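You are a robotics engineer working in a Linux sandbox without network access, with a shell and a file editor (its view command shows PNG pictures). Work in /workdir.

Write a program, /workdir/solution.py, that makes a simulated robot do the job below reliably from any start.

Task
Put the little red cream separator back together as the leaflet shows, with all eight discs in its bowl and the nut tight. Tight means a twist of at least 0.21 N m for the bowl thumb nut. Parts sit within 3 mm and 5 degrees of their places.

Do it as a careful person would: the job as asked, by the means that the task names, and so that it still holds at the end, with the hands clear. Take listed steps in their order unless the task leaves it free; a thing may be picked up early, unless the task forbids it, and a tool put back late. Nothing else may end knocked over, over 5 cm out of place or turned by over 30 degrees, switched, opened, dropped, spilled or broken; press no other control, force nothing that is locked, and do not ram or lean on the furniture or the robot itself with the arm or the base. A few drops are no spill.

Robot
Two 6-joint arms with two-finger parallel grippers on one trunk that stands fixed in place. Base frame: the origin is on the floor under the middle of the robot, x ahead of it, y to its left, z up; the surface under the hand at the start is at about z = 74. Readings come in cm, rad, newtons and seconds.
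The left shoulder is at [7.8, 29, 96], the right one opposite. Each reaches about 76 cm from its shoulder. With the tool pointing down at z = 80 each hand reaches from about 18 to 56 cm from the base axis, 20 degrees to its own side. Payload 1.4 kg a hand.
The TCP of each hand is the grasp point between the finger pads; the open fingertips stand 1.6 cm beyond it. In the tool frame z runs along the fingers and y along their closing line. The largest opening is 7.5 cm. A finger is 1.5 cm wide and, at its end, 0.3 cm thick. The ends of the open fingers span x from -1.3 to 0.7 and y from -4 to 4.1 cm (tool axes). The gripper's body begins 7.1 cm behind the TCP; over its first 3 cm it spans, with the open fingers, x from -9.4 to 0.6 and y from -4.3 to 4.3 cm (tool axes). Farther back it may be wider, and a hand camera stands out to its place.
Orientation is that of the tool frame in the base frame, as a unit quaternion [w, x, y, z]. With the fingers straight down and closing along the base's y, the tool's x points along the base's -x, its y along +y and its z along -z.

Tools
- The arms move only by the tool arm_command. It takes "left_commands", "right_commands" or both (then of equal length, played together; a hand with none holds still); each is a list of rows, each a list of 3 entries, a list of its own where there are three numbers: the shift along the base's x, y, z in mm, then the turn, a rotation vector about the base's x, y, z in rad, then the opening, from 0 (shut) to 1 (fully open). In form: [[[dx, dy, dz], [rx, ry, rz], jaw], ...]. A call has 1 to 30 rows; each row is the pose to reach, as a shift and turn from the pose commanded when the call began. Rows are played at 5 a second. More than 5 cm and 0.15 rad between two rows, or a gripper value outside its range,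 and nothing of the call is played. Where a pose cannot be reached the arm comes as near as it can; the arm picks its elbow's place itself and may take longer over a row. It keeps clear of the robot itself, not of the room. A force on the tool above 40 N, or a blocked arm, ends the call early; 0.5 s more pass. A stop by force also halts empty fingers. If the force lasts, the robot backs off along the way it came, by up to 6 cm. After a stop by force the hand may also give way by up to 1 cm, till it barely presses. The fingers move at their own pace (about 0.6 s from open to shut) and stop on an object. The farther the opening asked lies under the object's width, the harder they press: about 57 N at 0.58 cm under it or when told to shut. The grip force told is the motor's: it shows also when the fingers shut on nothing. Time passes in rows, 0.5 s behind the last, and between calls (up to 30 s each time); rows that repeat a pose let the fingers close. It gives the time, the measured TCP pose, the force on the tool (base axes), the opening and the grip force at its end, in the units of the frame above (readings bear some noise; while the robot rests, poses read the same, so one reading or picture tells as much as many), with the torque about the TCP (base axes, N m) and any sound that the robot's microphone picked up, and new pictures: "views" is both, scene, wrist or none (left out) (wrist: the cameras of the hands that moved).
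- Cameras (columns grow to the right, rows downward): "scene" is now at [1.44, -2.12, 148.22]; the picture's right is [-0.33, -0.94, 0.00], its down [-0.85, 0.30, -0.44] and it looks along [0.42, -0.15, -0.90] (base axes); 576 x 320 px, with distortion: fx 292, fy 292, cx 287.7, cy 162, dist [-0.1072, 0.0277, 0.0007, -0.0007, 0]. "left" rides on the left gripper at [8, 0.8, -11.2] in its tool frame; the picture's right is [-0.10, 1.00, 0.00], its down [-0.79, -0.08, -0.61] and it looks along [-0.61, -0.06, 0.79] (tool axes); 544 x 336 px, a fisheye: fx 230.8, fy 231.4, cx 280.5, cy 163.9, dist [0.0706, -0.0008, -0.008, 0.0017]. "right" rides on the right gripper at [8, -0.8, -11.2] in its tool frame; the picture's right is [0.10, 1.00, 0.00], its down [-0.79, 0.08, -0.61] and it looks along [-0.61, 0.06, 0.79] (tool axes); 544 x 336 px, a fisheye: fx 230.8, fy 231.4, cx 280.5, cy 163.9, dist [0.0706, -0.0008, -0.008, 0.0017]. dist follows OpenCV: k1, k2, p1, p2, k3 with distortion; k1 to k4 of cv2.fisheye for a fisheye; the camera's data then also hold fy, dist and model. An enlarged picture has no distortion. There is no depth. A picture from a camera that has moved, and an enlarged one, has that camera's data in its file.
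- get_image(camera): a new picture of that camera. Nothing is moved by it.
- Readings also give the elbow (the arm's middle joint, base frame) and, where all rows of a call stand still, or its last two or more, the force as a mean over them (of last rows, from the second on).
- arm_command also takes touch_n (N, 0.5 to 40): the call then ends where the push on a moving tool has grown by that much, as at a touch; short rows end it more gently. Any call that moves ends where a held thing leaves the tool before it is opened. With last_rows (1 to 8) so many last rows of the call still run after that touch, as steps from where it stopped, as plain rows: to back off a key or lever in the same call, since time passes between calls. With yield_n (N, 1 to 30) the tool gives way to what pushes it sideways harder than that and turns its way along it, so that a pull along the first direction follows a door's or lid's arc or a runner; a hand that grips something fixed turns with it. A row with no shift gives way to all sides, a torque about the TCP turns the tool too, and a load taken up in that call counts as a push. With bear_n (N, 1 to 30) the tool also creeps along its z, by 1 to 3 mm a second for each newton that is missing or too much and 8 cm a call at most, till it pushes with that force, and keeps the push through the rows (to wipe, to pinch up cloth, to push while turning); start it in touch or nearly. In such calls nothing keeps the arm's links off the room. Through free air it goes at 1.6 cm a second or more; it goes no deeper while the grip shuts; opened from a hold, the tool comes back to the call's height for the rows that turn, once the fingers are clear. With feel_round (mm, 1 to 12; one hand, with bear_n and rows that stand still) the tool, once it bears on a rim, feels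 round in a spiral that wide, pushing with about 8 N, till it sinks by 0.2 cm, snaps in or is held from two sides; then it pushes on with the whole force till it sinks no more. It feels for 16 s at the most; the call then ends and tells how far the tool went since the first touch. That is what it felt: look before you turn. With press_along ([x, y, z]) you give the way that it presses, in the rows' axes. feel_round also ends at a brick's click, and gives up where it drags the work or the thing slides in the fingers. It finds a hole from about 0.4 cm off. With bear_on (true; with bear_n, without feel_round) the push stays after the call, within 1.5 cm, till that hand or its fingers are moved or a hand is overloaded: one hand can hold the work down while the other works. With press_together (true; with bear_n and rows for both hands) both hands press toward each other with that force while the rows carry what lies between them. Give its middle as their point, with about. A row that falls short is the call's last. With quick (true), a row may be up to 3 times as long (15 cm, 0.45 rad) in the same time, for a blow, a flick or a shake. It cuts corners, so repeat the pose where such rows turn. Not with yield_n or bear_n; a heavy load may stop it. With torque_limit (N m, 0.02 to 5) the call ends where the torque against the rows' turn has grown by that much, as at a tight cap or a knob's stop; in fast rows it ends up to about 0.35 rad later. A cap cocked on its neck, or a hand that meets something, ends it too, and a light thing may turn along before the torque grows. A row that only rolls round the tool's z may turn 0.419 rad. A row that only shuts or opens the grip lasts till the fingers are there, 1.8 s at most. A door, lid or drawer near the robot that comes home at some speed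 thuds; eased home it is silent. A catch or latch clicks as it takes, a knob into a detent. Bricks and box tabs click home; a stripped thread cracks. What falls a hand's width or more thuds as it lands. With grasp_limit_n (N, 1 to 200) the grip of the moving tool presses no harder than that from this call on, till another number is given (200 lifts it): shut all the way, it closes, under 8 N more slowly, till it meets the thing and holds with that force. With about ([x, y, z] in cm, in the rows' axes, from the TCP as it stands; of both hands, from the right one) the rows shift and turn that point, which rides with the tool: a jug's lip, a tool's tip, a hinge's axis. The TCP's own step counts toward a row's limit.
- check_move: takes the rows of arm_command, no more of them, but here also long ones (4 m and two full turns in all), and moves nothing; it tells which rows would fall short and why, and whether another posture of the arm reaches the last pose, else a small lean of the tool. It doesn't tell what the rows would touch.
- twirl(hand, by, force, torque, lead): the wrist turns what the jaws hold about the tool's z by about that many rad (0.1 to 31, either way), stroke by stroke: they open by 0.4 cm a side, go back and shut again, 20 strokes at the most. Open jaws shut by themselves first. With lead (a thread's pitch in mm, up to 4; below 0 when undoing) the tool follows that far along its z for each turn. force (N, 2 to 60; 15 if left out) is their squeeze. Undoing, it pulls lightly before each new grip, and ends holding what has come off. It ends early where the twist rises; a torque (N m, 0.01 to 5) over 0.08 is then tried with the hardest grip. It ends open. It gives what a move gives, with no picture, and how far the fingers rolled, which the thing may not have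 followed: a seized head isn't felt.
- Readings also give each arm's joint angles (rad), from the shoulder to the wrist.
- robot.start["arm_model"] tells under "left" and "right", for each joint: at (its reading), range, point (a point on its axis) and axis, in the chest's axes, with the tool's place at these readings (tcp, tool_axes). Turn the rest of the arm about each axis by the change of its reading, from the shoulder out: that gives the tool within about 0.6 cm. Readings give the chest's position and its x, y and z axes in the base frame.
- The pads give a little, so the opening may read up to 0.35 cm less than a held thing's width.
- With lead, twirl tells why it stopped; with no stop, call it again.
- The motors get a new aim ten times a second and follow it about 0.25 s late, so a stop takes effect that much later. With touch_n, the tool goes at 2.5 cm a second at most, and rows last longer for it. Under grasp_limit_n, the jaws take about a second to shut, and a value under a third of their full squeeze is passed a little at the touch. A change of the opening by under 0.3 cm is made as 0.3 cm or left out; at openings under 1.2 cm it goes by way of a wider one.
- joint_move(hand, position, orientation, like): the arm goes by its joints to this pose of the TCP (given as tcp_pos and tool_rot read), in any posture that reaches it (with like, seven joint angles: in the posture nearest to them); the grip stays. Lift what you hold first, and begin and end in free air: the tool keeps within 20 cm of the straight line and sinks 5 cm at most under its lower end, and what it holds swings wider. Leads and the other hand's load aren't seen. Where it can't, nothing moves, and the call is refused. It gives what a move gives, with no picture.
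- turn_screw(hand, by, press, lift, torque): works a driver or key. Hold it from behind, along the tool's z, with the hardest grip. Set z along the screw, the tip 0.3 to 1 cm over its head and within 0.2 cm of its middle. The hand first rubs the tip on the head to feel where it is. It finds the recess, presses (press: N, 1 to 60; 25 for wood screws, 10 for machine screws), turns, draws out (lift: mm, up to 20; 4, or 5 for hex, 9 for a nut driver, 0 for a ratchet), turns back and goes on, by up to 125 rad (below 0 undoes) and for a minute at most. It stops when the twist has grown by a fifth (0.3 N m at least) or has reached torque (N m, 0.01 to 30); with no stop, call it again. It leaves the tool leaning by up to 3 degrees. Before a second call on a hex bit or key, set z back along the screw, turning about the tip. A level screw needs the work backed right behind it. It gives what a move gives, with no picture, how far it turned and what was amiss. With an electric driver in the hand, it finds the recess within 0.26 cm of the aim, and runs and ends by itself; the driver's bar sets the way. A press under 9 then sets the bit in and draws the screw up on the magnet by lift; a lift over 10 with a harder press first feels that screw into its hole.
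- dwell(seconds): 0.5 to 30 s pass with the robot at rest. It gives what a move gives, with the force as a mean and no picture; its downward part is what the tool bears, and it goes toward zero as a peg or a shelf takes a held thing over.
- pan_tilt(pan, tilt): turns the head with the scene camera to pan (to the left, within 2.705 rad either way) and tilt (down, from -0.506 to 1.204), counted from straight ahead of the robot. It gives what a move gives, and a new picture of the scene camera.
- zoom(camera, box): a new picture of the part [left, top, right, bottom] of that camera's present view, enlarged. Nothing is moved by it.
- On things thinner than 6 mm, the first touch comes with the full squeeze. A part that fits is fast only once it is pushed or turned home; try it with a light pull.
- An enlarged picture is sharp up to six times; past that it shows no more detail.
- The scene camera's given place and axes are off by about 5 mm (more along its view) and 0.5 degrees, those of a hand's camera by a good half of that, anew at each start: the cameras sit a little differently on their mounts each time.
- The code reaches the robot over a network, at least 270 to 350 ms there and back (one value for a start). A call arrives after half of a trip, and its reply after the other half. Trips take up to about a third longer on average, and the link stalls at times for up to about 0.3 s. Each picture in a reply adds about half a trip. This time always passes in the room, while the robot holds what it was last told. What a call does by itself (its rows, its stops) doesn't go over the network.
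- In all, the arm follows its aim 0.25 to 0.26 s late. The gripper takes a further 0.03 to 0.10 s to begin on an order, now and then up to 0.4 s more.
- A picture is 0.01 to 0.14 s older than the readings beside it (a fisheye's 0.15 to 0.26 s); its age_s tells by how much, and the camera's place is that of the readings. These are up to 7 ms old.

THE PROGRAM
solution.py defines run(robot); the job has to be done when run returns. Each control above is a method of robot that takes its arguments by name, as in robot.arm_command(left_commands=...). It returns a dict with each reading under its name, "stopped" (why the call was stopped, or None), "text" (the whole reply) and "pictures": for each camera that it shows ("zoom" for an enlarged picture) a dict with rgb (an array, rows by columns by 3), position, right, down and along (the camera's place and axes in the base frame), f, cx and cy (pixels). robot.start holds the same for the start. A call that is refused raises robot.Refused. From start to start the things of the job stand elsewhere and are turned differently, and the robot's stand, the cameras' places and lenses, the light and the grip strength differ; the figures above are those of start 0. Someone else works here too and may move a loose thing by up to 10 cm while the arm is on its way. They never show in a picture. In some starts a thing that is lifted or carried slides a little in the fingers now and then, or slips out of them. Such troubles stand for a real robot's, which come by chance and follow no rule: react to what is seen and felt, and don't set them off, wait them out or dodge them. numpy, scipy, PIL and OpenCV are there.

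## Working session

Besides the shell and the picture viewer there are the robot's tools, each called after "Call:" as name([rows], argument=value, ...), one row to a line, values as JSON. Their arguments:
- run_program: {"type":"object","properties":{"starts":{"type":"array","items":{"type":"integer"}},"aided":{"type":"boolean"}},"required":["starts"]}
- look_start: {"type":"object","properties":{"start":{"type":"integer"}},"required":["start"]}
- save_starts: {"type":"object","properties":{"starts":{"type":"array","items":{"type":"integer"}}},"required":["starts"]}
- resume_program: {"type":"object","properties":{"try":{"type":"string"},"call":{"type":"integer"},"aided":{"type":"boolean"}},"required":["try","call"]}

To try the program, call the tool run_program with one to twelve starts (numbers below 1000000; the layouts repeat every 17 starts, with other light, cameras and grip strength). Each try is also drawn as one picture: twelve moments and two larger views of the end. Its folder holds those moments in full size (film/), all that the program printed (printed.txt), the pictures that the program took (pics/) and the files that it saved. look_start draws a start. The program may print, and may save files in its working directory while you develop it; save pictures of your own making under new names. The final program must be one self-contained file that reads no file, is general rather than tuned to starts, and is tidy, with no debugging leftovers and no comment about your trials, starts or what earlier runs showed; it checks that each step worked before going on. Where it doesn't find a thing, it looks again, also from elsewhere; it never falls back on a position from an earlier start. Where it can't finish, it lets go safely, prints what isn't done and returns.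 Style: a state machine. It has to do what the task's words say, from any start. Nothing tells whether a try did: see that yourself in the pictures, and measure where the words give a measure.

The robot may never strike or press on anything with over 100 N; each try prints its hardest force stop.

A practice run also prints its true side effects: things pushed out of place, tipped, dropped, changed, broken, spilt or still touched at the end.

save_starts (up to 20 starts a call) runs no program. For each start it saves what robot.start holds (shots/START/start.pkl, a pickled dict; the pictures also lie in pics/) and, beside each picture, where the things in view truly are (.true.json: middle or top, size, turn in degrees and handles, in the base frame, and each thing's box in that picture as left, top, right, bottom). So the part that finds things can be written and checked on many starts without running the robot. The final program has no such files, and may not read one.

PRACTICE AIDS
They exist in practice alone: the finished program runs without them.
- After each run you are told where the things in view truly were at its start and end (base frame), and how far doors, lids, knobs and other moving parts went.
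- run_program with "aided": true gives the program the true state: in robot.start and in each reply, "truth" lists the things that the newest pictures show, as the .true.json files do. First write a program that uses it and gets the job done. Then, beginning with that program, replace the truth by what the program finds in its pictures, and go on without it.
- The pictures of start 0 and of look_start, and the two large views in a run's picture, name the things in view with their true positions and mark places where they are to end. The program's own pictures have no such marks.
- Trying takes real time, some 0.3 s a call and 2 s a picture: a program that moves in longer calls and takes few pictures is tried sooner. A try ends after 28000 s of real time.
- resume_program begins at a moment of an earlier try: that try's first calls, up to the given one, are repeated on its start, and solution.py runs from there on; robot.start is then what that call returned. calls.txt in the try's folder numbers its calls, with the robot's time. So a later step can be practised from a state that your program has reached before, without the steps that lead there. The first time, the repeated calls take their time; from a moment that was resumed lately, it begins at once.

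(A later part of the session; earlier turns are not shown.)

```bash
cd /workdir && ls -la . dev dev/src runs && cat dev/build.sh
```

```text
.:
total 68
drwxr-xr-x  8 agent agent  4096 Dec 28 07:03 .
drwxr-xr-x 22 root  root   4096 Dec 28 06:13 ..
drwxr-xr-x  2 agent agent  4096 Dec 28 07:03 __pycache__
drwxr-xr-x  4 agent agent  4096 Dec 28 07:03 dev
drwxr-xr-x  2 agent agent  4096 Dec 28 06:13 pics
drwxr-xr-x 11 agent agent  4096 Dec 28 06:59 runs
drwxr-xr-x 19 agent agent  4096 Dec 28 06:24 shots
-rw-r--r--  1 agent agent 32599 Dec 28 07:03 solution.py
drwxr-xr-x  3 agent agent  4096 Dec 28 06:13 start0

dev:
total 132
drwxr-xr-x 4 agent agent  4096 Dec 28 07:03 .
drwxr-xr-x 8 agent agent  4096 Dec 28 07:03 ..
-rw-r--r-- 1 agent agent  2748 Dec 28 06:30 base.py
-rwxr-xr-x 1 agent agent   172 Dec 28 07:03 build.sh
-rw-r--r-- 1 agent agent 32599 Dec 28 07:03 core.py
-rw-r--r-- 1 agent agent  1389 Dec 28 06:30 e1.py
-rw-r--r-- 1 agent agent  2059 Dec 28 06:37 e2.py
-rw-r--r-- 1 agent agent  1613 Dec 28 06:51 e3.py
-rw-r--r-- 1 agent agent  1112 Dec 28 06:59 e4.py
-rw-r--r-- 1 agent agent  1405 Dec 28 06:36 g1.py
-rw-r--r-- 1 agent agent  1168 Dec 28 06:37 g2.py
-rw-r--r-- 1 agent agent  1190 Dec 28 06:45 g3.py
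-rw-r--r-- 1 agent agent  2849 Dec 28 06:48 g4.py
-rw-r--r-- 1 agent agent  2797 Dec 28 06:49 g5.py
-rw-r--r-- 1 agent agent  1092 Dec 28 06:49 g6.py
-rw-r--r-- 1 agent agent  1615 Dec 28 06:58 g7.py
-rw-r--r-- 1 agent agent  1692 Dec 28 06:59 g8.py
-rw-r--r-- 1 agent agent   540 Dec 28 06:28 mont.py
drwxr-xr-x 2 agent agent  4096 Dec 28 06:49 out
-rw-r--r-- 1 agent agent  1426 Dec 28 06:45 shapes0.py
drwxr-xr-x 2 agent agent  4096 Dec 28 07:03 src
-rw-r--r-- 1 agent agent   566 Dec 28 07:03 t1.py
-rw-r--r-- 1 agent agent   883 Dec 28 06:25 tab.py
-rw-r--r-- 1 agent agent 11275 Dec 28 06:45 vis0.py

dev/src:
total 48
drwxr-xr-x 2 agent agent  4096 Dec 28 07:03 .
drwxr-xr-x 4 agent agent  4096 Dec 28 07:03 ..
-rw-r--r-- 1 agent agent  9932 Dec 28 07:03 a_geometry.py
-rw-r--r-- 1 agent agent  9941 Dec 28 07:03 b_vision.py
-rw-r--r-- 1 agent agent 12726 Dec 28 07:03 d_arm.py

runs:
total 44
drwxr-xr-x 11 agent agent 4096 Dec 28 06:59 .
drwxr-xr-x  8 agent agent 4096 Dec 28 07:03 ..
drwxr-xr-x  3 agent agent 4096 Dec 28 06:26 002_start14
drwxr-xr-x  4 agent agent 4096 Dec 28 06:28 003_start14
drwxr-xr-x  4 agent agent 4096 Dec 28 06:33 004_start14
drwxr-xr-x  4 agent agent 4096 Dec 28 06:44 005_start14
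drwxr-xr-x  4 agent agent 4096 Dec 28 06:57 006_start0
drwxr-xr-x  4 agent agent 4096 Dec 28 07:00 007_start10
drwxr-xr-x  4 agent agent 4096 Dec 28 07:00 007_start11
drwxr-xr-x  4 agent agent 4096 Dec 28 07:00 007_start2
drwxr-xr-x  4 agent agent 4096 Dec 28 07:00 007_start6
#!/bin/bash
# usage: dev/build.sh [extra files appended]
cd /workdir; cat dev/src/*.py > dev/core.py; cat dev/core.py "$@" > solution.py; python3 -m py_compile solution.py
```

```bash
cd /workdir && cat dev/src/a_geometry.py dev/src/b_vision.py
```

```text
"""Puts the little cream separator together as its leaflet shows.

All parts are solids of revolution.  Their outlines are fitted to the edges in the pictures: the
scene camera maps the table, and the hand cameras calibrate the arms, measure each part before it
is gripped, while it is held and after it is seated.  Lengths are in cm, poses are 4 x 4 matrices
in the base frame.
"""
import itertools
from dataclasses import dataclass

import cv2
import numpy as np
from scipy.spatial import ConvexHull
from scipy.spatial.transform import Rotation

DEG = np.pi / 180
UP = np.array([0.0, 0.0, 1.0])


# ---------------------------------------------------------------- rigid motions

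def pose(position=(0, 0, 0), rotation=None):
    T = np.eye(4)
    T[:3, 3] = position
    if rotation is not None:
        T[:3, :3] = rotation
    return T


def turn(vector):
    return Rotation.from_rotvec(vector).as_matrix()


def rotation_vector(R):
    return Rotation.from_matrix(R).as_rotvec()


def inverse(T):
    return np.linalg.inv(T)


def apply(T, points):
    return np.asarray(points) @ T[:3, :3].T + T[:3, 3]


def raised(T, height):
    """The pose moved straight up."""
    return pose(UP * height) @ T


def motion(twist, pivot):
    """The rigid motion that turns about the pivot by twist[3:] and then shifts by twist[:3]."""
    R = turn(twist[3:])
    return pose(pivot + twist[:3] - R @ pivot, R)


def twist_of(D, pivot):
    return np.r_[apply(D, pivot) - pivot, rotation_vector(D[:3, :3])]


def twist_to(T, goal):
    """Shift and turn that lead from one pose to another."""
    return twist_of(goal @ inverse(T), T[:3, 3])


def unit(v):
    return v / (np.linalg.norm(v, axis=-1, keepdims=True) + 1e-12)


def wrap(angle):
    return (angle + np.pi) % (2 * np.pi) - np.pi


def swing(a, b):
    """The smallest rotation that takes direction a to direction b."""
    axis = np.cross(a, b)
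    return turn(unit(axis) * np.arctan2(np.linalg.norm(axis), a @ b))


def angle_between(a, b):
    return np.arctan2(np.linalg.norm(np.cross(a, b)), a @ b)


def yaw_of(T):
    return np.arctan2(T[1, 0] - T[0, 1], T[0, 0] + T[1, 1])


def spread(shift, angle, axes=None):
    """Covariance of a twist from its standard deviations, given along the axes."""
    sigma = np.r_[np.broadcast_to(shift, 3), np.broadcast_to(angle, 3)]
    frame = np.kron(np.eye(2), np.eye(3) if axes is None else axes)
    return frame @ np.diag(sigma ** 2) @ frame.T


# ---------------------------------------------------------------- shapes

class Lathe:
    """A solid of revolution about z.  Its profile runs counter-clockwise in the (r, z) plane."""

    def __init__(self, profile, smooth=()):
        self.start = np.array(profile, float)
        self.end = np.roll(self.start, -1, 0)
        self.length = np.linalg.norm(self.end - self.start, axis=1)
        self.along = unit(self.end - self.start)
        self.normal = self.along[:, ::-1] * [1, -1]
        self.radius, self.height = self.start.max(0)
        corners = unit(self.normal + np.roll(self.normal, 1, 0))
        circles = []
        for i, (corner, outward) in enumerate(zip(self.start, corners)):
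            if corner[0] > 0 and i not in smooth:
                count = int(np.clip(corner[0] * 24, 24, 96))
                angles = (np.arange(count) + 0.5) * 2 * np.pi / count
                circles.append((self.revolve(corner, angles), self.revolve((1, 0), angles + np.pi / 2),
                                self.revolve(outward, angles)))
        self.circles = [np.concatenate(column) for column in zip(*circles)]

    @staticmethod
    def revolve(rz, angle):
        r, z = np.asarray(rz, float).T
        return np.stack(np.broadcast_arrays(r * np.cos(angle), r * np.sin(angle), z), -1)

    def outline(self, eye):
        """Points and tangents of the creases and silhouettes that are seen from the eye."""
        pieces = [self.circles]
        distance, azimuth = np.hypot(eye[0], eye[1]) + 1e-9, np.arctan2(eye[1], eye[0])
        for start, along, normal, length in zip(self.start, self.along, self.normal, self.length):
            if normal[0] < 0.05 or length < 0.25:
                continue
            cosine = (normal[0] * start[0] + normal[1] * (start[1] - eye[2])) / (normal[0] * distance)
            if abs(cosine) < 0.98:
                count = int(length / 0.2)
                rz = start + np.outer((np.arange(count) + 0.5) * length / count, along)
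                for side in (-1, 1):
                    angles = np.full(count, azimuth + side * np.arccos(cosine))
                    pieces.append([self.revolve(v, angles) for v in (rz, along, normal)])
        points, tangents, outward = [np.concatenate(column) for column in zip(*pieces)]
        seen = ~self.hides(points + 0.012 * outward, eye)
        return points[seen], tangents[seen]

    def surface(self, eye):
        """Points spread evenly over the faces that are seen from the eye."""
        area = np.cumsum(self.length * (self.start[:, 0] + self.end[:, 0]))
        k = np.arange(240)
        face = np.searchsorted(area, (k + 0.5) / len(k) * area[-1])
        rz = self.start[face] + (self.end - self.start)[face] * (0.25 + 0.5 * (k * 0.7549 % 1))[:, None]
        points = self.revolve(rz + 0.012 * self.normal[face], k * 2.39996)
        return points[~self.hides(points, eye)]

    def hides(self, points, eye):
        """Tells for each point whether the solid lies between it and the eye."""
        ray = eye - points
        z, dz = points[:, 2:], ray[:, 2:] + 1e-9
        pp, pd, dd = [(a[:, :2] * b[:, :2]).sum(1, keepdims=True)
                      for a, b in ((points, points), (points, ray), (ray, ray))]
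        low, high = np.minimum(self.start, self.end), np.maximum(self.start, self.end)
        flat = low[:, 1] == high[:, 1]
        t = (low[flat, 1] - z) / dz
        r2 = pp + 2 * t * pd + t * t * dd
        hit = ((t > 0) & (t < 1) & (r2 >= low[flat, 0] ** 2) & (r2 <= high[flat, 0] ** 2)).any(1)
        cone = ~flat & (high[:, 0] > 0)
        slope = self.along[cone, 0] / self.along[cone, 1]
        r, dr = self.start[cone, 0] + slope * (z - self.start[cone, 1]), slope * dz
        a, b = dd - dr * dr + 1e-12, pd - r * dr
        square = b * b - a * (pp - r * r)
        root = np.sqrt(np.maximum(square, 0))
        for t in ((root - b) / a, (-root - b) / a):
            level = z + t * dz
            hit |= ((square > 0) & (t > 0) & (t < 1) & (level >= low[cone, 1]) & (level <= high[cone, 1])).any(1)
        return hit

    def distance(self, points):
        """Distance of the points from the cylinder round the solid, negative inside."""
        radial = np.hypot(points[..., 0], points[..., 1]) - self.radius
        axial = np.abs(points[..., 2] - self.height / 2) - self.height / 2
        return np.hypot(np.maximum(radial, 0), np.maximum(axial, 0)) + np.minimum(np.maximum(radial, axial), 0)


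class Wire:
    """Straight edges that hide nothing."""

    def __init__(self, corners, step=0.6):
        points, tangents = [], []
        for a, b in zip(np.array(corners[:-1], float), np.array(corners[1:], float)):
            count = max(1, int(np.linalg.norm(b - a) / step))
            points.append(a + np.outer((np.arange(count) + 0.5) / count, b - a))
            tangents.append(np.tile(unit(b - a), (count, 1)))
        self.points, self.tangents = np.concatenate(points), np.concatenate(tangents)

    def outline(self, eye):
        return self.points, self.tangents

    def hides(self, points, eye):
        return np.zeros(len(points), bool)

    def distance(self, points):
        return np.full(points.shape[:-1], np.inf)


class Block:
    """A convex solid that only hides other things."""

    def __init__(self, corners, margin=0.0):
        self.planes = ConvexHull(corners).equations - [0, 0, 0, margin]

    def hides(self, points, eye):
        height = points @ self.planes[:, :3].T + self.planes[:, 3]
        rate = (eye - points) @ self.planes[:, :3].T + 1e-12
        t = -height / rate
        return np.where(rate < 0, t, 0).max(1).clip(0) < np.where(rate > 0, t, 1).min(1).clip(None, 1)


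class Body:
    """Shapes that are fixed to each other, at a pose."""

    def __init__(self, pieces, T):
        self.pieces, self.T = pieces, T

    @property
    def position(self):
        return self.T[:3, 3]

    @property
    def axis(self):
        return self.T[:3, 2]

    def placed(self):
        for shape, offset in self.pieces:
            frame = self.T @ offset
            yield shape, frame, inverse(frame)

    def outline(self, eye):
        points, tangents = [], []
        for k, (shape, frame, back) in enumerate(self.placed()):
            p, t = shape.outline(apply(back, eye))
            p, t = apply(frame, p), t @ frame[:3, :3].T
            seen = ~Body(self.pieces[:k] + self.pieces[k + 1:], self.T).hides(p, eye)
            points.append(p[seen])
            tangents.append(t[seen])
        return np.concatenate(points), np.concatenate(tangents)

    def surface(self, eye):
        shape, frame, back = next(self.placed())
        return apply(frame, shape.surface(apply(back, eye)))

    def hides(self, points, eye):
        hit = np.zeros(len(points), bool)
        for shape, _, back in self.placed():
            local, origin = apply(back, points), apply(back, eye)
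            near = np.ones(len(points), bool)
            if isinstance(shape, Lathe):
                middle = UP * shape.height / 2
                miss = np.linalg.norm(np.cross(middle - origin, unit(local - origin)), axis=1)
                near = miss < np.hypot(shape.radius, shape.height / 2)
            if near.any():
                hit[near] |= shape.hides(local[near], origin)
        return hit

    def distance(self, points):
        return np.min([shape.distance(apply(back, points)) for shape, _, back in self.placed()], 0)


def solid(shape):
    return [(shape, np.eye(4))]


# ---------------------------------------------------------------- pictures

class Picture:
    """An image with its camera; T holds the camera's right, down and viewing axes."""

    def __init__(self, data):
        u, _, v = np.linalg.svd(np.array([data["right"], data["down"], data["along"]], float).T)
        self.told = pose(data["position"], u @ v)
        self.T = self.told.copy()
        self.focal = np.array([data["f"], data.get("fy", data["f"])])
        self.centre = np.array([data["cx"], data["cy"]])
        self.lens, self.k = data.get("model"), data.get("dist")
        self.rgb = np.asarray(data["rgb"])[..., :3]
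        self.size = np.array(self.rgb.shape[1::-1])
        self.tone = cv2.GaussianBlur(16 * np.sqrt(self.rgb.astype(np.float32) + 8), (0, 0), 0.8)
        self.grain = 3 + 3 * float(np.median(np.linalg.norm(self.tone[::4, 1::4] - self.tone[::4, :-1:4], axis=-1)))
        self.maps = {}

    @property
    def eye(self):
        return self.T[:3, 3]

    def project(self, points):
        local = (np.asarray(points) - self.eye) @ self.T[:3, :3]
        k = self.k
        if self.lens == "fisheye":
            r = np.linalg.norm(local[..., :2], axis=-1, keepdims=True) + 1e-9
            t = np.arctan2(r, local[..., 2:])
            plane = local[..., :2] / r * t * (1 + k[0] * t ** 2 + k[1] * t ** 4 + k[2] * t ** 6 + k[3] * t ** 8)
        else:
            plane = local[..., :2] / np.maximum(local[..., 2:], 1e-3)
            if self.lens is not None:
                r2 = np.minimum((plane ** 2).sum(-1, keepdims=True), 3)
                skew = np.array([k[3], k[2]])
                plane = plane * (1 + k[0] * r2 + k[1] * r2 ** 2 + 2 * (plane @ skew)[..., None]) + r2 * skew
        return plane * self.focal + self.centre

    def shows(self, pixels, margin=3):
        return ((pixels > margin) & (pixels < self.size - 1 - margin)).all(-1)

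    def sample(self, pixels, image=None):
        flat = pixels.reshape(-1, 2).astype(np.float32)
        grid = np.resize(flat, (len(flat) // 1024 + 1, 1024, 2))
        values = cv2.remap(self.tone if image is None else image, grid, None, cv2.INTER_LINEAR,
                           borderMode=cv2.BORDER_REPLICATE)
        return values.reshape(-1, 3)[:len(flat)].reshape(*pixels.shape[:-1], 3)

    def trace(self, points, tangents):
        """Pixels of outline points and the outline's normals there."""
        pixels = self.project(points)
        return pixels, unit(self.project(points + 0.01 * tangents) - pixels)[:, ::-1] * [-1, 1]

    def edges(self, pixels, normals, reach):
        """Offset along each normal to the likeliest edge within reach, and its strength (0 to 1)."""
        offsets = np.arange(-reach - 1, reach + 1.01, 0.5)
        line = pixels[:, None] + offsets[:, None] * normals[:, None]
        aside = 1.5 * normals[:, None, ::-1] * [1, -1]
        left, middle, right = self.sample(np.stack([line - aside, line, line + aside]))
        mean = (left + middle + right) / 3
        across = np.linalg.norm(mean[:, 2:] - mean[:, :-2], axis=-1)
        along = np.linalg.norm(right - left, axis=-1)[:, 2:-2] / 3
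        before, here, after = across[:, :-2], across[:, 1:-1], across[:, 2:]
        sharp = np.maximum(here - 1.5 * along, 0) * (here >= before) * (here > after)
        strength = sharp ** 2 / (sharp ** 2 + self.grain ** 2)
        best = np.arange(len(pixels)), (strength * np.exp(-(offsets[2:-2] / reach) ** 2)).argmax(1)
        bend = np.minimum(before[best] - 2 * here[best] + after[best], -1e-6)
        fine = np.clip(0.25 * (before[best] - after[best]) / bend, -0.5, 0.5)
        return offsets[2:-2][best[1]] + fine, strength[best] * self.shows(pixels)

    def evidence(self, pixels, normals, blur):
        """How much more than its surroundings the picture has of edges with these normals."""
        if blur not in self.maps:
            gx, gy = [cv2.Sobel(self.tone, cv2.CV_32F, *order) / 8 for order in ((1, 0), (0, 1))]
            xx, yy, xy = [(a * b).sum(2) for a, b in ((gx, gx), (gy, gy), (gx, gy))]
            energy = xx + yy + 1e-6
            strength, cos2, sin2 = energy / (energy + self.grain ** 2), (xx - yy) / energy, 2 * xy / energy
            layers = []
            for angle in np.arange(8) * np.pi / 4:
                fit = np.square(np.square(0.5 + 0.5 * (cos2 * float(np.cos(angle)) + sin2 * float(np.sin(angle)))))
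                layer = cv2.GaussianBlur(strength * fit, (0, 0), blur)
                layers.append(layer - cv2.blur(layer, (int(10 * blur) | 1,) * 2))
            self.maps[blur] = np.pad(np.stack(layers), ((0, 0), (1, 1), (1, 1)))
        direction = np.round(np.arctan2(normals[..., 1], normals[..., 0]) * 8 / np.pi).astype(int) % 8
        at = np.clip(pixels + 1.5, 0, self.size + 1).astype(int)
        return self.maps[blur][direction, at[..., 1], at[..., 0]]


# ---------------------------------------------------------------- fitting outlines

@dataclass
class Fit:
    move: np.ndarray      # rigid motion that lays the bodies on what the picture shows
    info: np.ndarray      # information that the picture gives about its twist
    support: float        # share of the visible outline that lies on edges
    count: int            # visible outline points


def visible_outline(picture, bodies, screens, margin=3):
    points, tangents = [np.zeros((0, 3))], [np.zeros((0, 3))]
    for body in bodies:
        p, t = body.outline(picture.eye)
        seen = picture.shows(picture.project(p), margin) & ((p - picture.eye) @ picture.T[:3, 2] > 1)
        p, t = p[seen], t[seen]
        for other in itertools.chain(bodies, screens):
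            if other is not body and len(p):
                seen = ~other.hides(p + 0.03 * unit(picture.eye - p), picture.eye)
                p, t = p[seen], t[seen]
        points.append(p)
        tangents.append(t)
    return np.concatenate(points), np.concatenate(tangents)


def displaced(bodies, move):
    return [Body(body.pieces, move @ body.T) for body in bodies]


def pixel_rates(picture, points, pivot):
    """Derivative of the pixels by a twist about the pivot: points by 2 by 6."""
    here = picture.project(points)
    shift = np.stack([picture.project(points + 1e-3 * axis) - here for axis in np.eye(3)], -1) * 1e3
    return np.concatenate([shift, np.cross((points - pivot)[:, None], shift)], -1)


def snap(picture, outline, pivot, prior, twist, reaches):
    """Draws an outline, given at twist zero, onto the edges.  prior: information about the twist."""
    points, tangents = outline
    noise = 1.0 + len(points) / 100
    info = np.zeros((6, 6))
    for reach in reaches:
        move = motion(twist, pivot)
        moved = apply(move, points)
        pixels, normals = picture.trace(moved, tangents @ move[:3, :3].T)
        offset, strength = picture.edges(pixels, normals, reach)
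        rates = np.einsum("ni,nij->nj", normals, pixel_rates(picture, moved, pivot + twist[:3]))
        step, scale = np.zeros(6), max(0.8, reach / 2.5)
        for _ in range(4):
            weighted = rates.T * (strength / (1 + ((offset - rates @ step) / scale) ** 2) ** 2 / noise)
            info = weighted @ rates
            step = np.linalg.solve(info + prior, weighted @ offset - prior @ twist)
        twist = twist + step
    agreement = strength * np.exp(-0.5 * ((offset - rates @ step) / 0.9) ** 2)
    return twist, info, float(agreement.mean())


def guesses(picture, outline, pivot, covariance, count):
    """Twists within the covariance at which the outline falls on many edges, best first."""
    thin = max(1, len(outline[0]) // 300)
    points, tangents = outline[0][::thin], outline[1][::thin]
    rates = pixel_rates(picture, points, pivot)
    root = np.linalg.cholesky(covariance)
    values, vectors = np.linalg.eigh(np.einsum("nia,nib->ab", rates @ root, rates @ root) / len(points))
    blur = 2.0 if values[-1] < 20 ** 2 else 3.0
    ranges = [np.arange(-n, n + 1) * 1.4 * blur / sigma for sigma in np.sqrt(values[-4:] + 1e-9)
              for n in [min(int(2.7 * sigma / (1.4 * blur)), 30)]]
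    grid = np.stack(np.meshgrid(*ranges), -1).reshape(-1, 4)
    grid = grid[np.argsort((grid ** 2).sum(1))[:30000]]
    grid = grid[(grid ** 2).sum(1) < 3.2 ** 2]
    twists = grid @ (root @ vectors[:, -4:]).T
    pixels, normals = picture.trace(points, tangents)
    scores = np.concatenate([picture.evidence(pixels + np.einsum("nij,kj->kni", rates, chunk), normals, blur).mean(1)
                             for chunk in np.array_split(twists, len(twists) // 2000 + 1)])
    scores = scores * (1 - 0.015 * (grid ** 2).sum(1))
    chosen = []
    while len(chosen) < count and scores.max() > -np.inf:
        best = scores.argmax()
        chosen.append(twists[best])
        scores[(grid - grid[best]) ** 2 @ values[-4:] < (2.5 * blur) ** 2] = -np.inf
    return chosen


def match(picture, bodies, screens, pivot, covariance, tries=3):
    """Fits the bodies as one rigid group to the picture.  The screens hide them and stay put."""
    prior = np.linalg.inv(covariance)
    outline = visible_outline(picture, bodies, screens)
    if len(outline[0]) < 20:
        return Fit(np.eye(4), np.zeros((6, 6)), 0.0, 0)
    coarse = [part[::max(1, len(part) // 400)] for part in outline]
    starts = guesses(picture, outline, pivot, covariance, tries) if tries else [np.zeros(6)]
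    results = [snap(picture, coarse, pivot, prior, start, (7, 5, 4, 3, 2)) for start in starts]
    twist = max(results, key=lambda r: r[2] - 0.002 * r[0] @ prior @ r[0])[0]
    move = motion(twist, pivot)
    points, tangents = visible_outline(picture, displaced(bodies, move), screens)
    if len(points) < 20:
        return Fit(np.eye(4), np.zeros((6, 6)), 0.0, 0)
    outline = apply(inverse(move), points), tangents @ move[:3, :3]
    twist, info, support = snap(picture, outline, pivot, prior, twist, (3, 2, 2))
    return Fit(motion(twist, pivot), info, support, len(points))
```

```bash
cd /workdir && cat dev/src/d_arm.py
```

```text
# ---------------------------------------------------------------- the arms

JOINTS = [0, 1, 3, 4, 5, 6]
DEADBAND = np.array([2.5, 4.0, 6.0, 6.0, 3.0, 4.0]) * 1e-3     # how far friction lets each joint trail


def tool_axes(heading, tilt):
    """Fingers down and closing level; they lean forward by tilt toward the heading."""
    angles = np.stack(np.broadcast_arrays(heading, -np.asarray(tilt)), -1)
    return Rotation.from_euler("ZY", angles).as_matrix() * [-1, 1, -1]


class Kinematics:
    """A turret, three parallel pitch joints, a side joint and a roll joint."""

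    def __init__(self, model, chest):
        self.rest = np.array(model["at"])[JOINTS]
        self.limits = np.array(model["range"])[JOINTS]
        self.points = np.array(model["point"])[JOINTS] + chest
        self.axes = unit(np.array(model["axis"])[JOINTS])
        u, _, v = np.linalg.svd(np.array(model["tool_axes"]).T)
        self.tool = pose(np.array(model["tcp"]) + chest, u @ v)
        turret, shoulder, elbow, pitch, side, roll = self.points
        wrist = roll + self.axes[5] * ((side - roll) @ self.axes[5])
        self.wrist = apply(inverse(self.tool), wrist)
        self.links = np.linalg.norm([elbow - shoulder, pitch - elbow, wrist - pitch], axis=1)
        self.offset = np.linalg.norm((shoulder - turret)[:2])
        self.zero, natural = self.angles(self.tool[None])[:2]
        self.signs = np.sign((natural[0] * self.axes).sum(1))

    def angles(self, T):
        """Geometric joint angles of the tool poses, their axes, and how far the elbow is stretched."""
        wrist = T[:, :3, :3] @ self.wrist + T[:, :3, 3]
        fingers = T[:, :3, 2]
        out = unit((wrist - self.points[0]) * [1, 1, 0])
        across = np.cross(UP, out)
        pitch = np.arctan2((fingers * out).sum(1), fingers[:, 2]) % (2 * np.pi)
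        link = np.sin(pitch)[:, None] * out + np.cos(pitch)[:, None] * UP
        hinge = np.cross(link, across)
        side = np.arcsin(np.clip((fingers * across).sum(1), -1, 1))
        roll = np.arctan2(-(T[:, :3, 1] * hinge).sum(1), (T[:, :3, 0] * hinge).sum(1))
        joint = wrist - self.links[2] * link
        r, z = ((joint - self.points[0]) * out).sum(1) - self.offset, joint[:, 2] - self.points[1, 2]
        upper, fore = self.links[:2]
        bend = np.arccos(np.clip((r * r + z * z - upper ** 2 - fore ** 2) / (2 * upper * fore), -1, 1))
        lift = np.arctan2(r, z) - np.arctan2(fore * np.sin(bend), upper + fore * np.cos(bend))
        angles = np.stack([np.arctan2(out[:, 1], out[:, 0]), lift, bend, pitch - lift - bend, side, roll], 1)
        axes = np.stack([np.broadcast_to(UP, out.shape), across, across, across, hinge, fingers], 1)
        return angles, axes, upper + fore - np.hypot(r, z)

    def solve(self, T):
        """Joint angles for an array of tool poses, and their least margin to a limit (rad)."""
        angles, _, slack = self.angles(T)
        q = self.rest + self.signs * (angles - self.zero)
        q[:, 5] = wrap(q[:, 5])
        margin = np.minimum(q - self.limits[:, 0], self.limits[:, 1] - q).min(1)
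        return q, np.minimum(margin, slack / 6 - 0.05)

    def forward(self, q):
        """Tool poses, joint axes and joint points for an array of joint angles."""
        D = np.tile(np.eye(4), (len(q), 1, 1))
        axes, points = [], []
        for j in range(6):
            axes.append(D[:, :3, :3] @ self.axes[j])
            points.append(D[:, :3, :3] @ self.points[j] + D[:, :3, 3])
            step = np.tile(np.eye(4), (len(q), 1, 1))
            step[:, :3, :3] = turn(np.outer(q[:, j] - self.rest[j], self.axes[j]))
            step[:, :3, 3] = self.points[j] - step[:, :3, :3] @ self.points[j]
            D = D @ step
        return D @ self.tool, np.stack(axes, 1), np.stack(points, 1)


class Calibration:
    """Kalman filter for the difference between an arm's readings and its true pose.

    The state holds, six numbers each: joint offsets, sag under weight, gear errors, backlash,
    the error of the arm's mount, and a local error that fades as the arm moves on.
    """
    LOCAL = np.r_[[0.07] * 3, [0.15 * DEG] * 3]

    def __init__(self, kinematics):
        self.kinematics = kinematics
        sigma = np.r_[np.array([1.2, 1.5, 1.5, 2, 2, 2.5]) * DEG, np.array([0, 1, 1.2, 1.5, 1, 1]) * DEG,
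                      [0.8 * DEG] * 6, [0.07 * DEG] * 6, [0.6] * 3, [1.0 * DEG] * 3, self.LOCAL]
        self.state = np.zeros(36)
        self.state[18:24] = -np.array([0.12, 0.04, 0.04, 0.04, 0, 0]) * DEG
        self.covariance = np.diag(sigma ** 2 + 1e-12)

    def error(self, q, direction):
        """The motion from the read to the true tool pose, and its derivative by the state."""
        (tool,), (axes,), (points,) = self.kinematics.forward(q[None])
        tcp = tool[:3, 3]
        masses = [((points[1] + points[2]) / 2, 1.2, 2), ((points[2] + points[3]) / 2, 1.0, 3),
                  (points[4], 0.5, 4), ((points[5] + tcp) / 2, 1.0, 6)]
        load = sum(mass * (np.cross(UP, centre - points) * axes).sum(1) * (np.arange(6) < carriers)
                   for centre, mass, carriers in masses) / 40
        factors = np.array([np.ones(6), load, q - [0, 0.5, 1.5, 0.7, 1.57, 0], direction])
        bent = self.kinematics.forward((q + (factors * self.state[:24].reshape(4, 6)).sum(0))[None])[0][0]
        move = motion(self.state[30:], tcp) @ motion(self.state[24:30], points[0]) @ bent @ inverse(tool)
        jacobian = np.vstack([np.cross(axes, tcp - points).T, axes.T])
        mount = np.eye(6)
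        mount[:3, 3:] = np.cross(np.eye(3), tcp - points[0]).T
        return move, np.hstack([jacobian * factor for factor in factors] + [mount, np.eye(6)])

    def travel(self, distance):
        keep = np.r_[np.ones(30), np.full(6, np.exp(-distance / 15))]
        self.state *= keep
        self.covariance *= np.outer(keep, keep)
        self.covariance[30:, 30:] += np.diag((1 - keep[30:] ** 2) * self.LOCAL ** 2)

    def uncertainty(self, rates):
        return rates @ self.covariance @ rates.T

    def update(self, rates, twist, info):
        """Takes in a fit of the tool's twist that had this filter's uncertainty as its prior."""
        before = self.uncertainty(rates)
        gain = self.covariance @ rates.T @ np.linalg.inv(before)
        after = np.linalg.inv(np.linalg.inv(before) + info)
        self.state += gain @ twist
        self.covariance -= gain @ (before - after) @ gain.T


class Arm:
    """Moves one arm through true poses and keeps track of what it was told and where it is."""

    def __init__(self, robot, side):
        self.robot, self.side = robot, side
        self.kinematics = Kinematics(robot.start["arm_model"][side], np.array(robot.start["chest position"]))
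        self.calibration = Calibration(self.kinematics)
        self.turret = self.kinematics.points[0]
        self.direction = np.zeros(6)
        self.q = None
        self.take_readings(robot.start)
        self.commanded = self.read.copy()
        self.mount = inverse(self.read) @ Picture(robot.start["pictures"][side]).told
        self.camera = self.mount.copy()
        self.jaw = 1.0

    def take_readings(self, reply):
        w, x, y, z = reply[self.side + "_tool_rot"]
        read = pose(reply[self.side + "_tcp_pos"], Rotation.from_quat([x, y, z, w]).as_matrix())
        q = self.kinematics.solve(read[None])[0][0]
        if self.q is not None:
            self.direction = np.clip(self.direction + (q - self.q) / 0.003, -1, 1)
            change = twist_to(self.read, read)
            self.calibration.travel(np.linalg.norm(change[:3]) + 15 * np.linalg.norm(change[3:]))
        self.read, self.q = read, q
        self.width = reply[self.side + "_width"]
        self.force = np.array(reply[self.side + "_force"])
        self.torque = np.array(reply[self.side + "_wrist_torque"])

    @property
    def tool(self):
        """The true pose of the tool, as far as it is known."""
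        return self.calibration.error(self.q, self.direction)[0] @ self.read

    def joints_for(self, goal, before):
        """The joint readings at which the tool truly has this pose, coming from the ones before."""
        q = self.kinematics.solve(goal[None])[0][0]
        for _ in range(3):
            direction = np.clip(self.direction + (q - before) / 0.003, -1, 1)
            read = inverse(self.calibration.error(q, direction)[0]) @ goal
            q = self.kinematics.solve(read[None])[0][0]
        return np.clip(q, self.kinematics.limits[:, 0] + 0.02, self.kinematics.limits[:, 1] - 0.02)

    def leg(self, start, goal, straight):
        """Joint angles along a straight line or along the joints' own arcs."""
        end = self.joints_for(goal, start)
        first, last = self.kinematics.forward(np.array([start, end]))[0]
        twist = twist_to(first, last)
        count = 2 + int(np.linalg.norm(twist[:3]) + 20 * np.abs(end - start).max())
        shares = np.arange(1, count + 1)[:, None] / count
        if not straight:
            return start + shares * (end - start)
        line = np.array([motion(twist * share, first[:3, 3]) @ first for share in shares])
        q = self.kinematics.solve(line)[0]
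        return q + shares * (end - q[-1])

    def rows(self, legs):
        """Commanded poses, one a row, for legs of (goal, straight, cm per row)."""
        path, pace = [self.q], []
        for goal, straight, speed in legs:
            q = self.leg(path[-1], goal, straight)
            path.extend(q)
            pace.extend([speed] * len(q))
        path = np.array(path)
        poses = self.kinematics.forward(path)[0]
        shifts = np.linalg.norm(np.diff(poses[:, :3, 3], axis=0), axis=1)
        turns = np.linalg.norm(rotation_vector(poses[1:, :3, :3] @ poses[:-1, :3, :3].transpose(0, 2, 1)), axis=1)
        lengths = np.maximum(shifts, 34 * turns) + 1e-6
        remaining = np.cumsum(lengths[::-1])[::-1] - lengths / 2
        covered = np.cumsum(lengths) - lengths / 2
        pace = np.minimum(pace, np.minimum(0.35 + np.sqrt(1.6 * remaining), 1.2 + np.sqrt(3 * covered)))
        time = np.r_[0, np.cumsum(lengths / pace)]
        count = int(np.ceil(time[-1]))
        moments = np.arange(1, count + 1) * time[-1] / count
        joints = np.stack([np.interp(moments, time, column) for column in path.T], 1)
        lag = self.kinematics.solve(self.commanded[None])[0][0] - self.q
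        before, aims = self.q, []
        for q in joints:
            share = np.clip(np.abs(q - before) / 0.002, 0, 1)
            lag = lag + share * (np.sign(q - before) * DEADBAND - lag)
            aims.append(q + lag)
            before = q
        return list(self.kinematics.forward(np.array(aims))[0])

    def play(self, poses, jaws, **options):
        """Sends commanded poses with their openings.  Returns why the arm stopped early, or None."""
        for first in range(0, len(poses), 30):
            rows = []
            for T, jaw in zip(poses[first:first + 30], jaws[first:first + 30]):
                twist = twist_to(self.commanded, T)
                rows.append([(10 * twist[:3]).tolist(), twist[3:].tolist(), float(jaw)])
            self.reply = self.robot.arm_command(**{self.side + "_commands": rows}, **options)
            self.take_readings(self.reply)
            self.commanded, self.jaw = T, jaw
            stopped = self.reply["stopped"] or ("out of reach" if "out of reach" in self.reply["text"] else None)
            if stopped:
                self.commanded = self.read.copy()
                return stopped
        return None

    def move(self, legs, opening=None, free=True, **options):
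        """Follows the legs.  In free air, what friction can't explain is taken as a standing offset."""
        poses = self.rows(legs)
        jaw = self.jaw if opening is None else np.clip(opening / FULL_OPENING, 0, 1)
        stopped = self.play(poses, [jaw] * len(poses), **options)
        if free and not stopped:
            lag = self.kinematics.solve(self.commanded[None])[0][0] - self.q
            self.commanded = self.kinematics.forward((self.q + np.clip(lag, -1.3 * DEADBAND, 1.3 * DEADBAND))[None])[0][0]
        return stopped

    def settle(self, goal, tolerance=0.07, tries=2):
        """Corrects the pose by the readings until it is within the tolerance."""
        for _ in range(tries):
            miss = twist_to(self.tool, goal)
            if np.linalg.norm(miss[:3]) < tolerance and np.linalg.norm(miss[3:]) < 1 * DEG:
                break
            self.move([(goal, True, 1.0)])

    def set_opening(self, opening, rows=1, **options):
        jaw = np.clip(opening / FULL_OPENING, 0, 1)
        return self.play([self.commanded] * rows, [jaw] * rows, **options)


FULL_OPENING = 7.5
```

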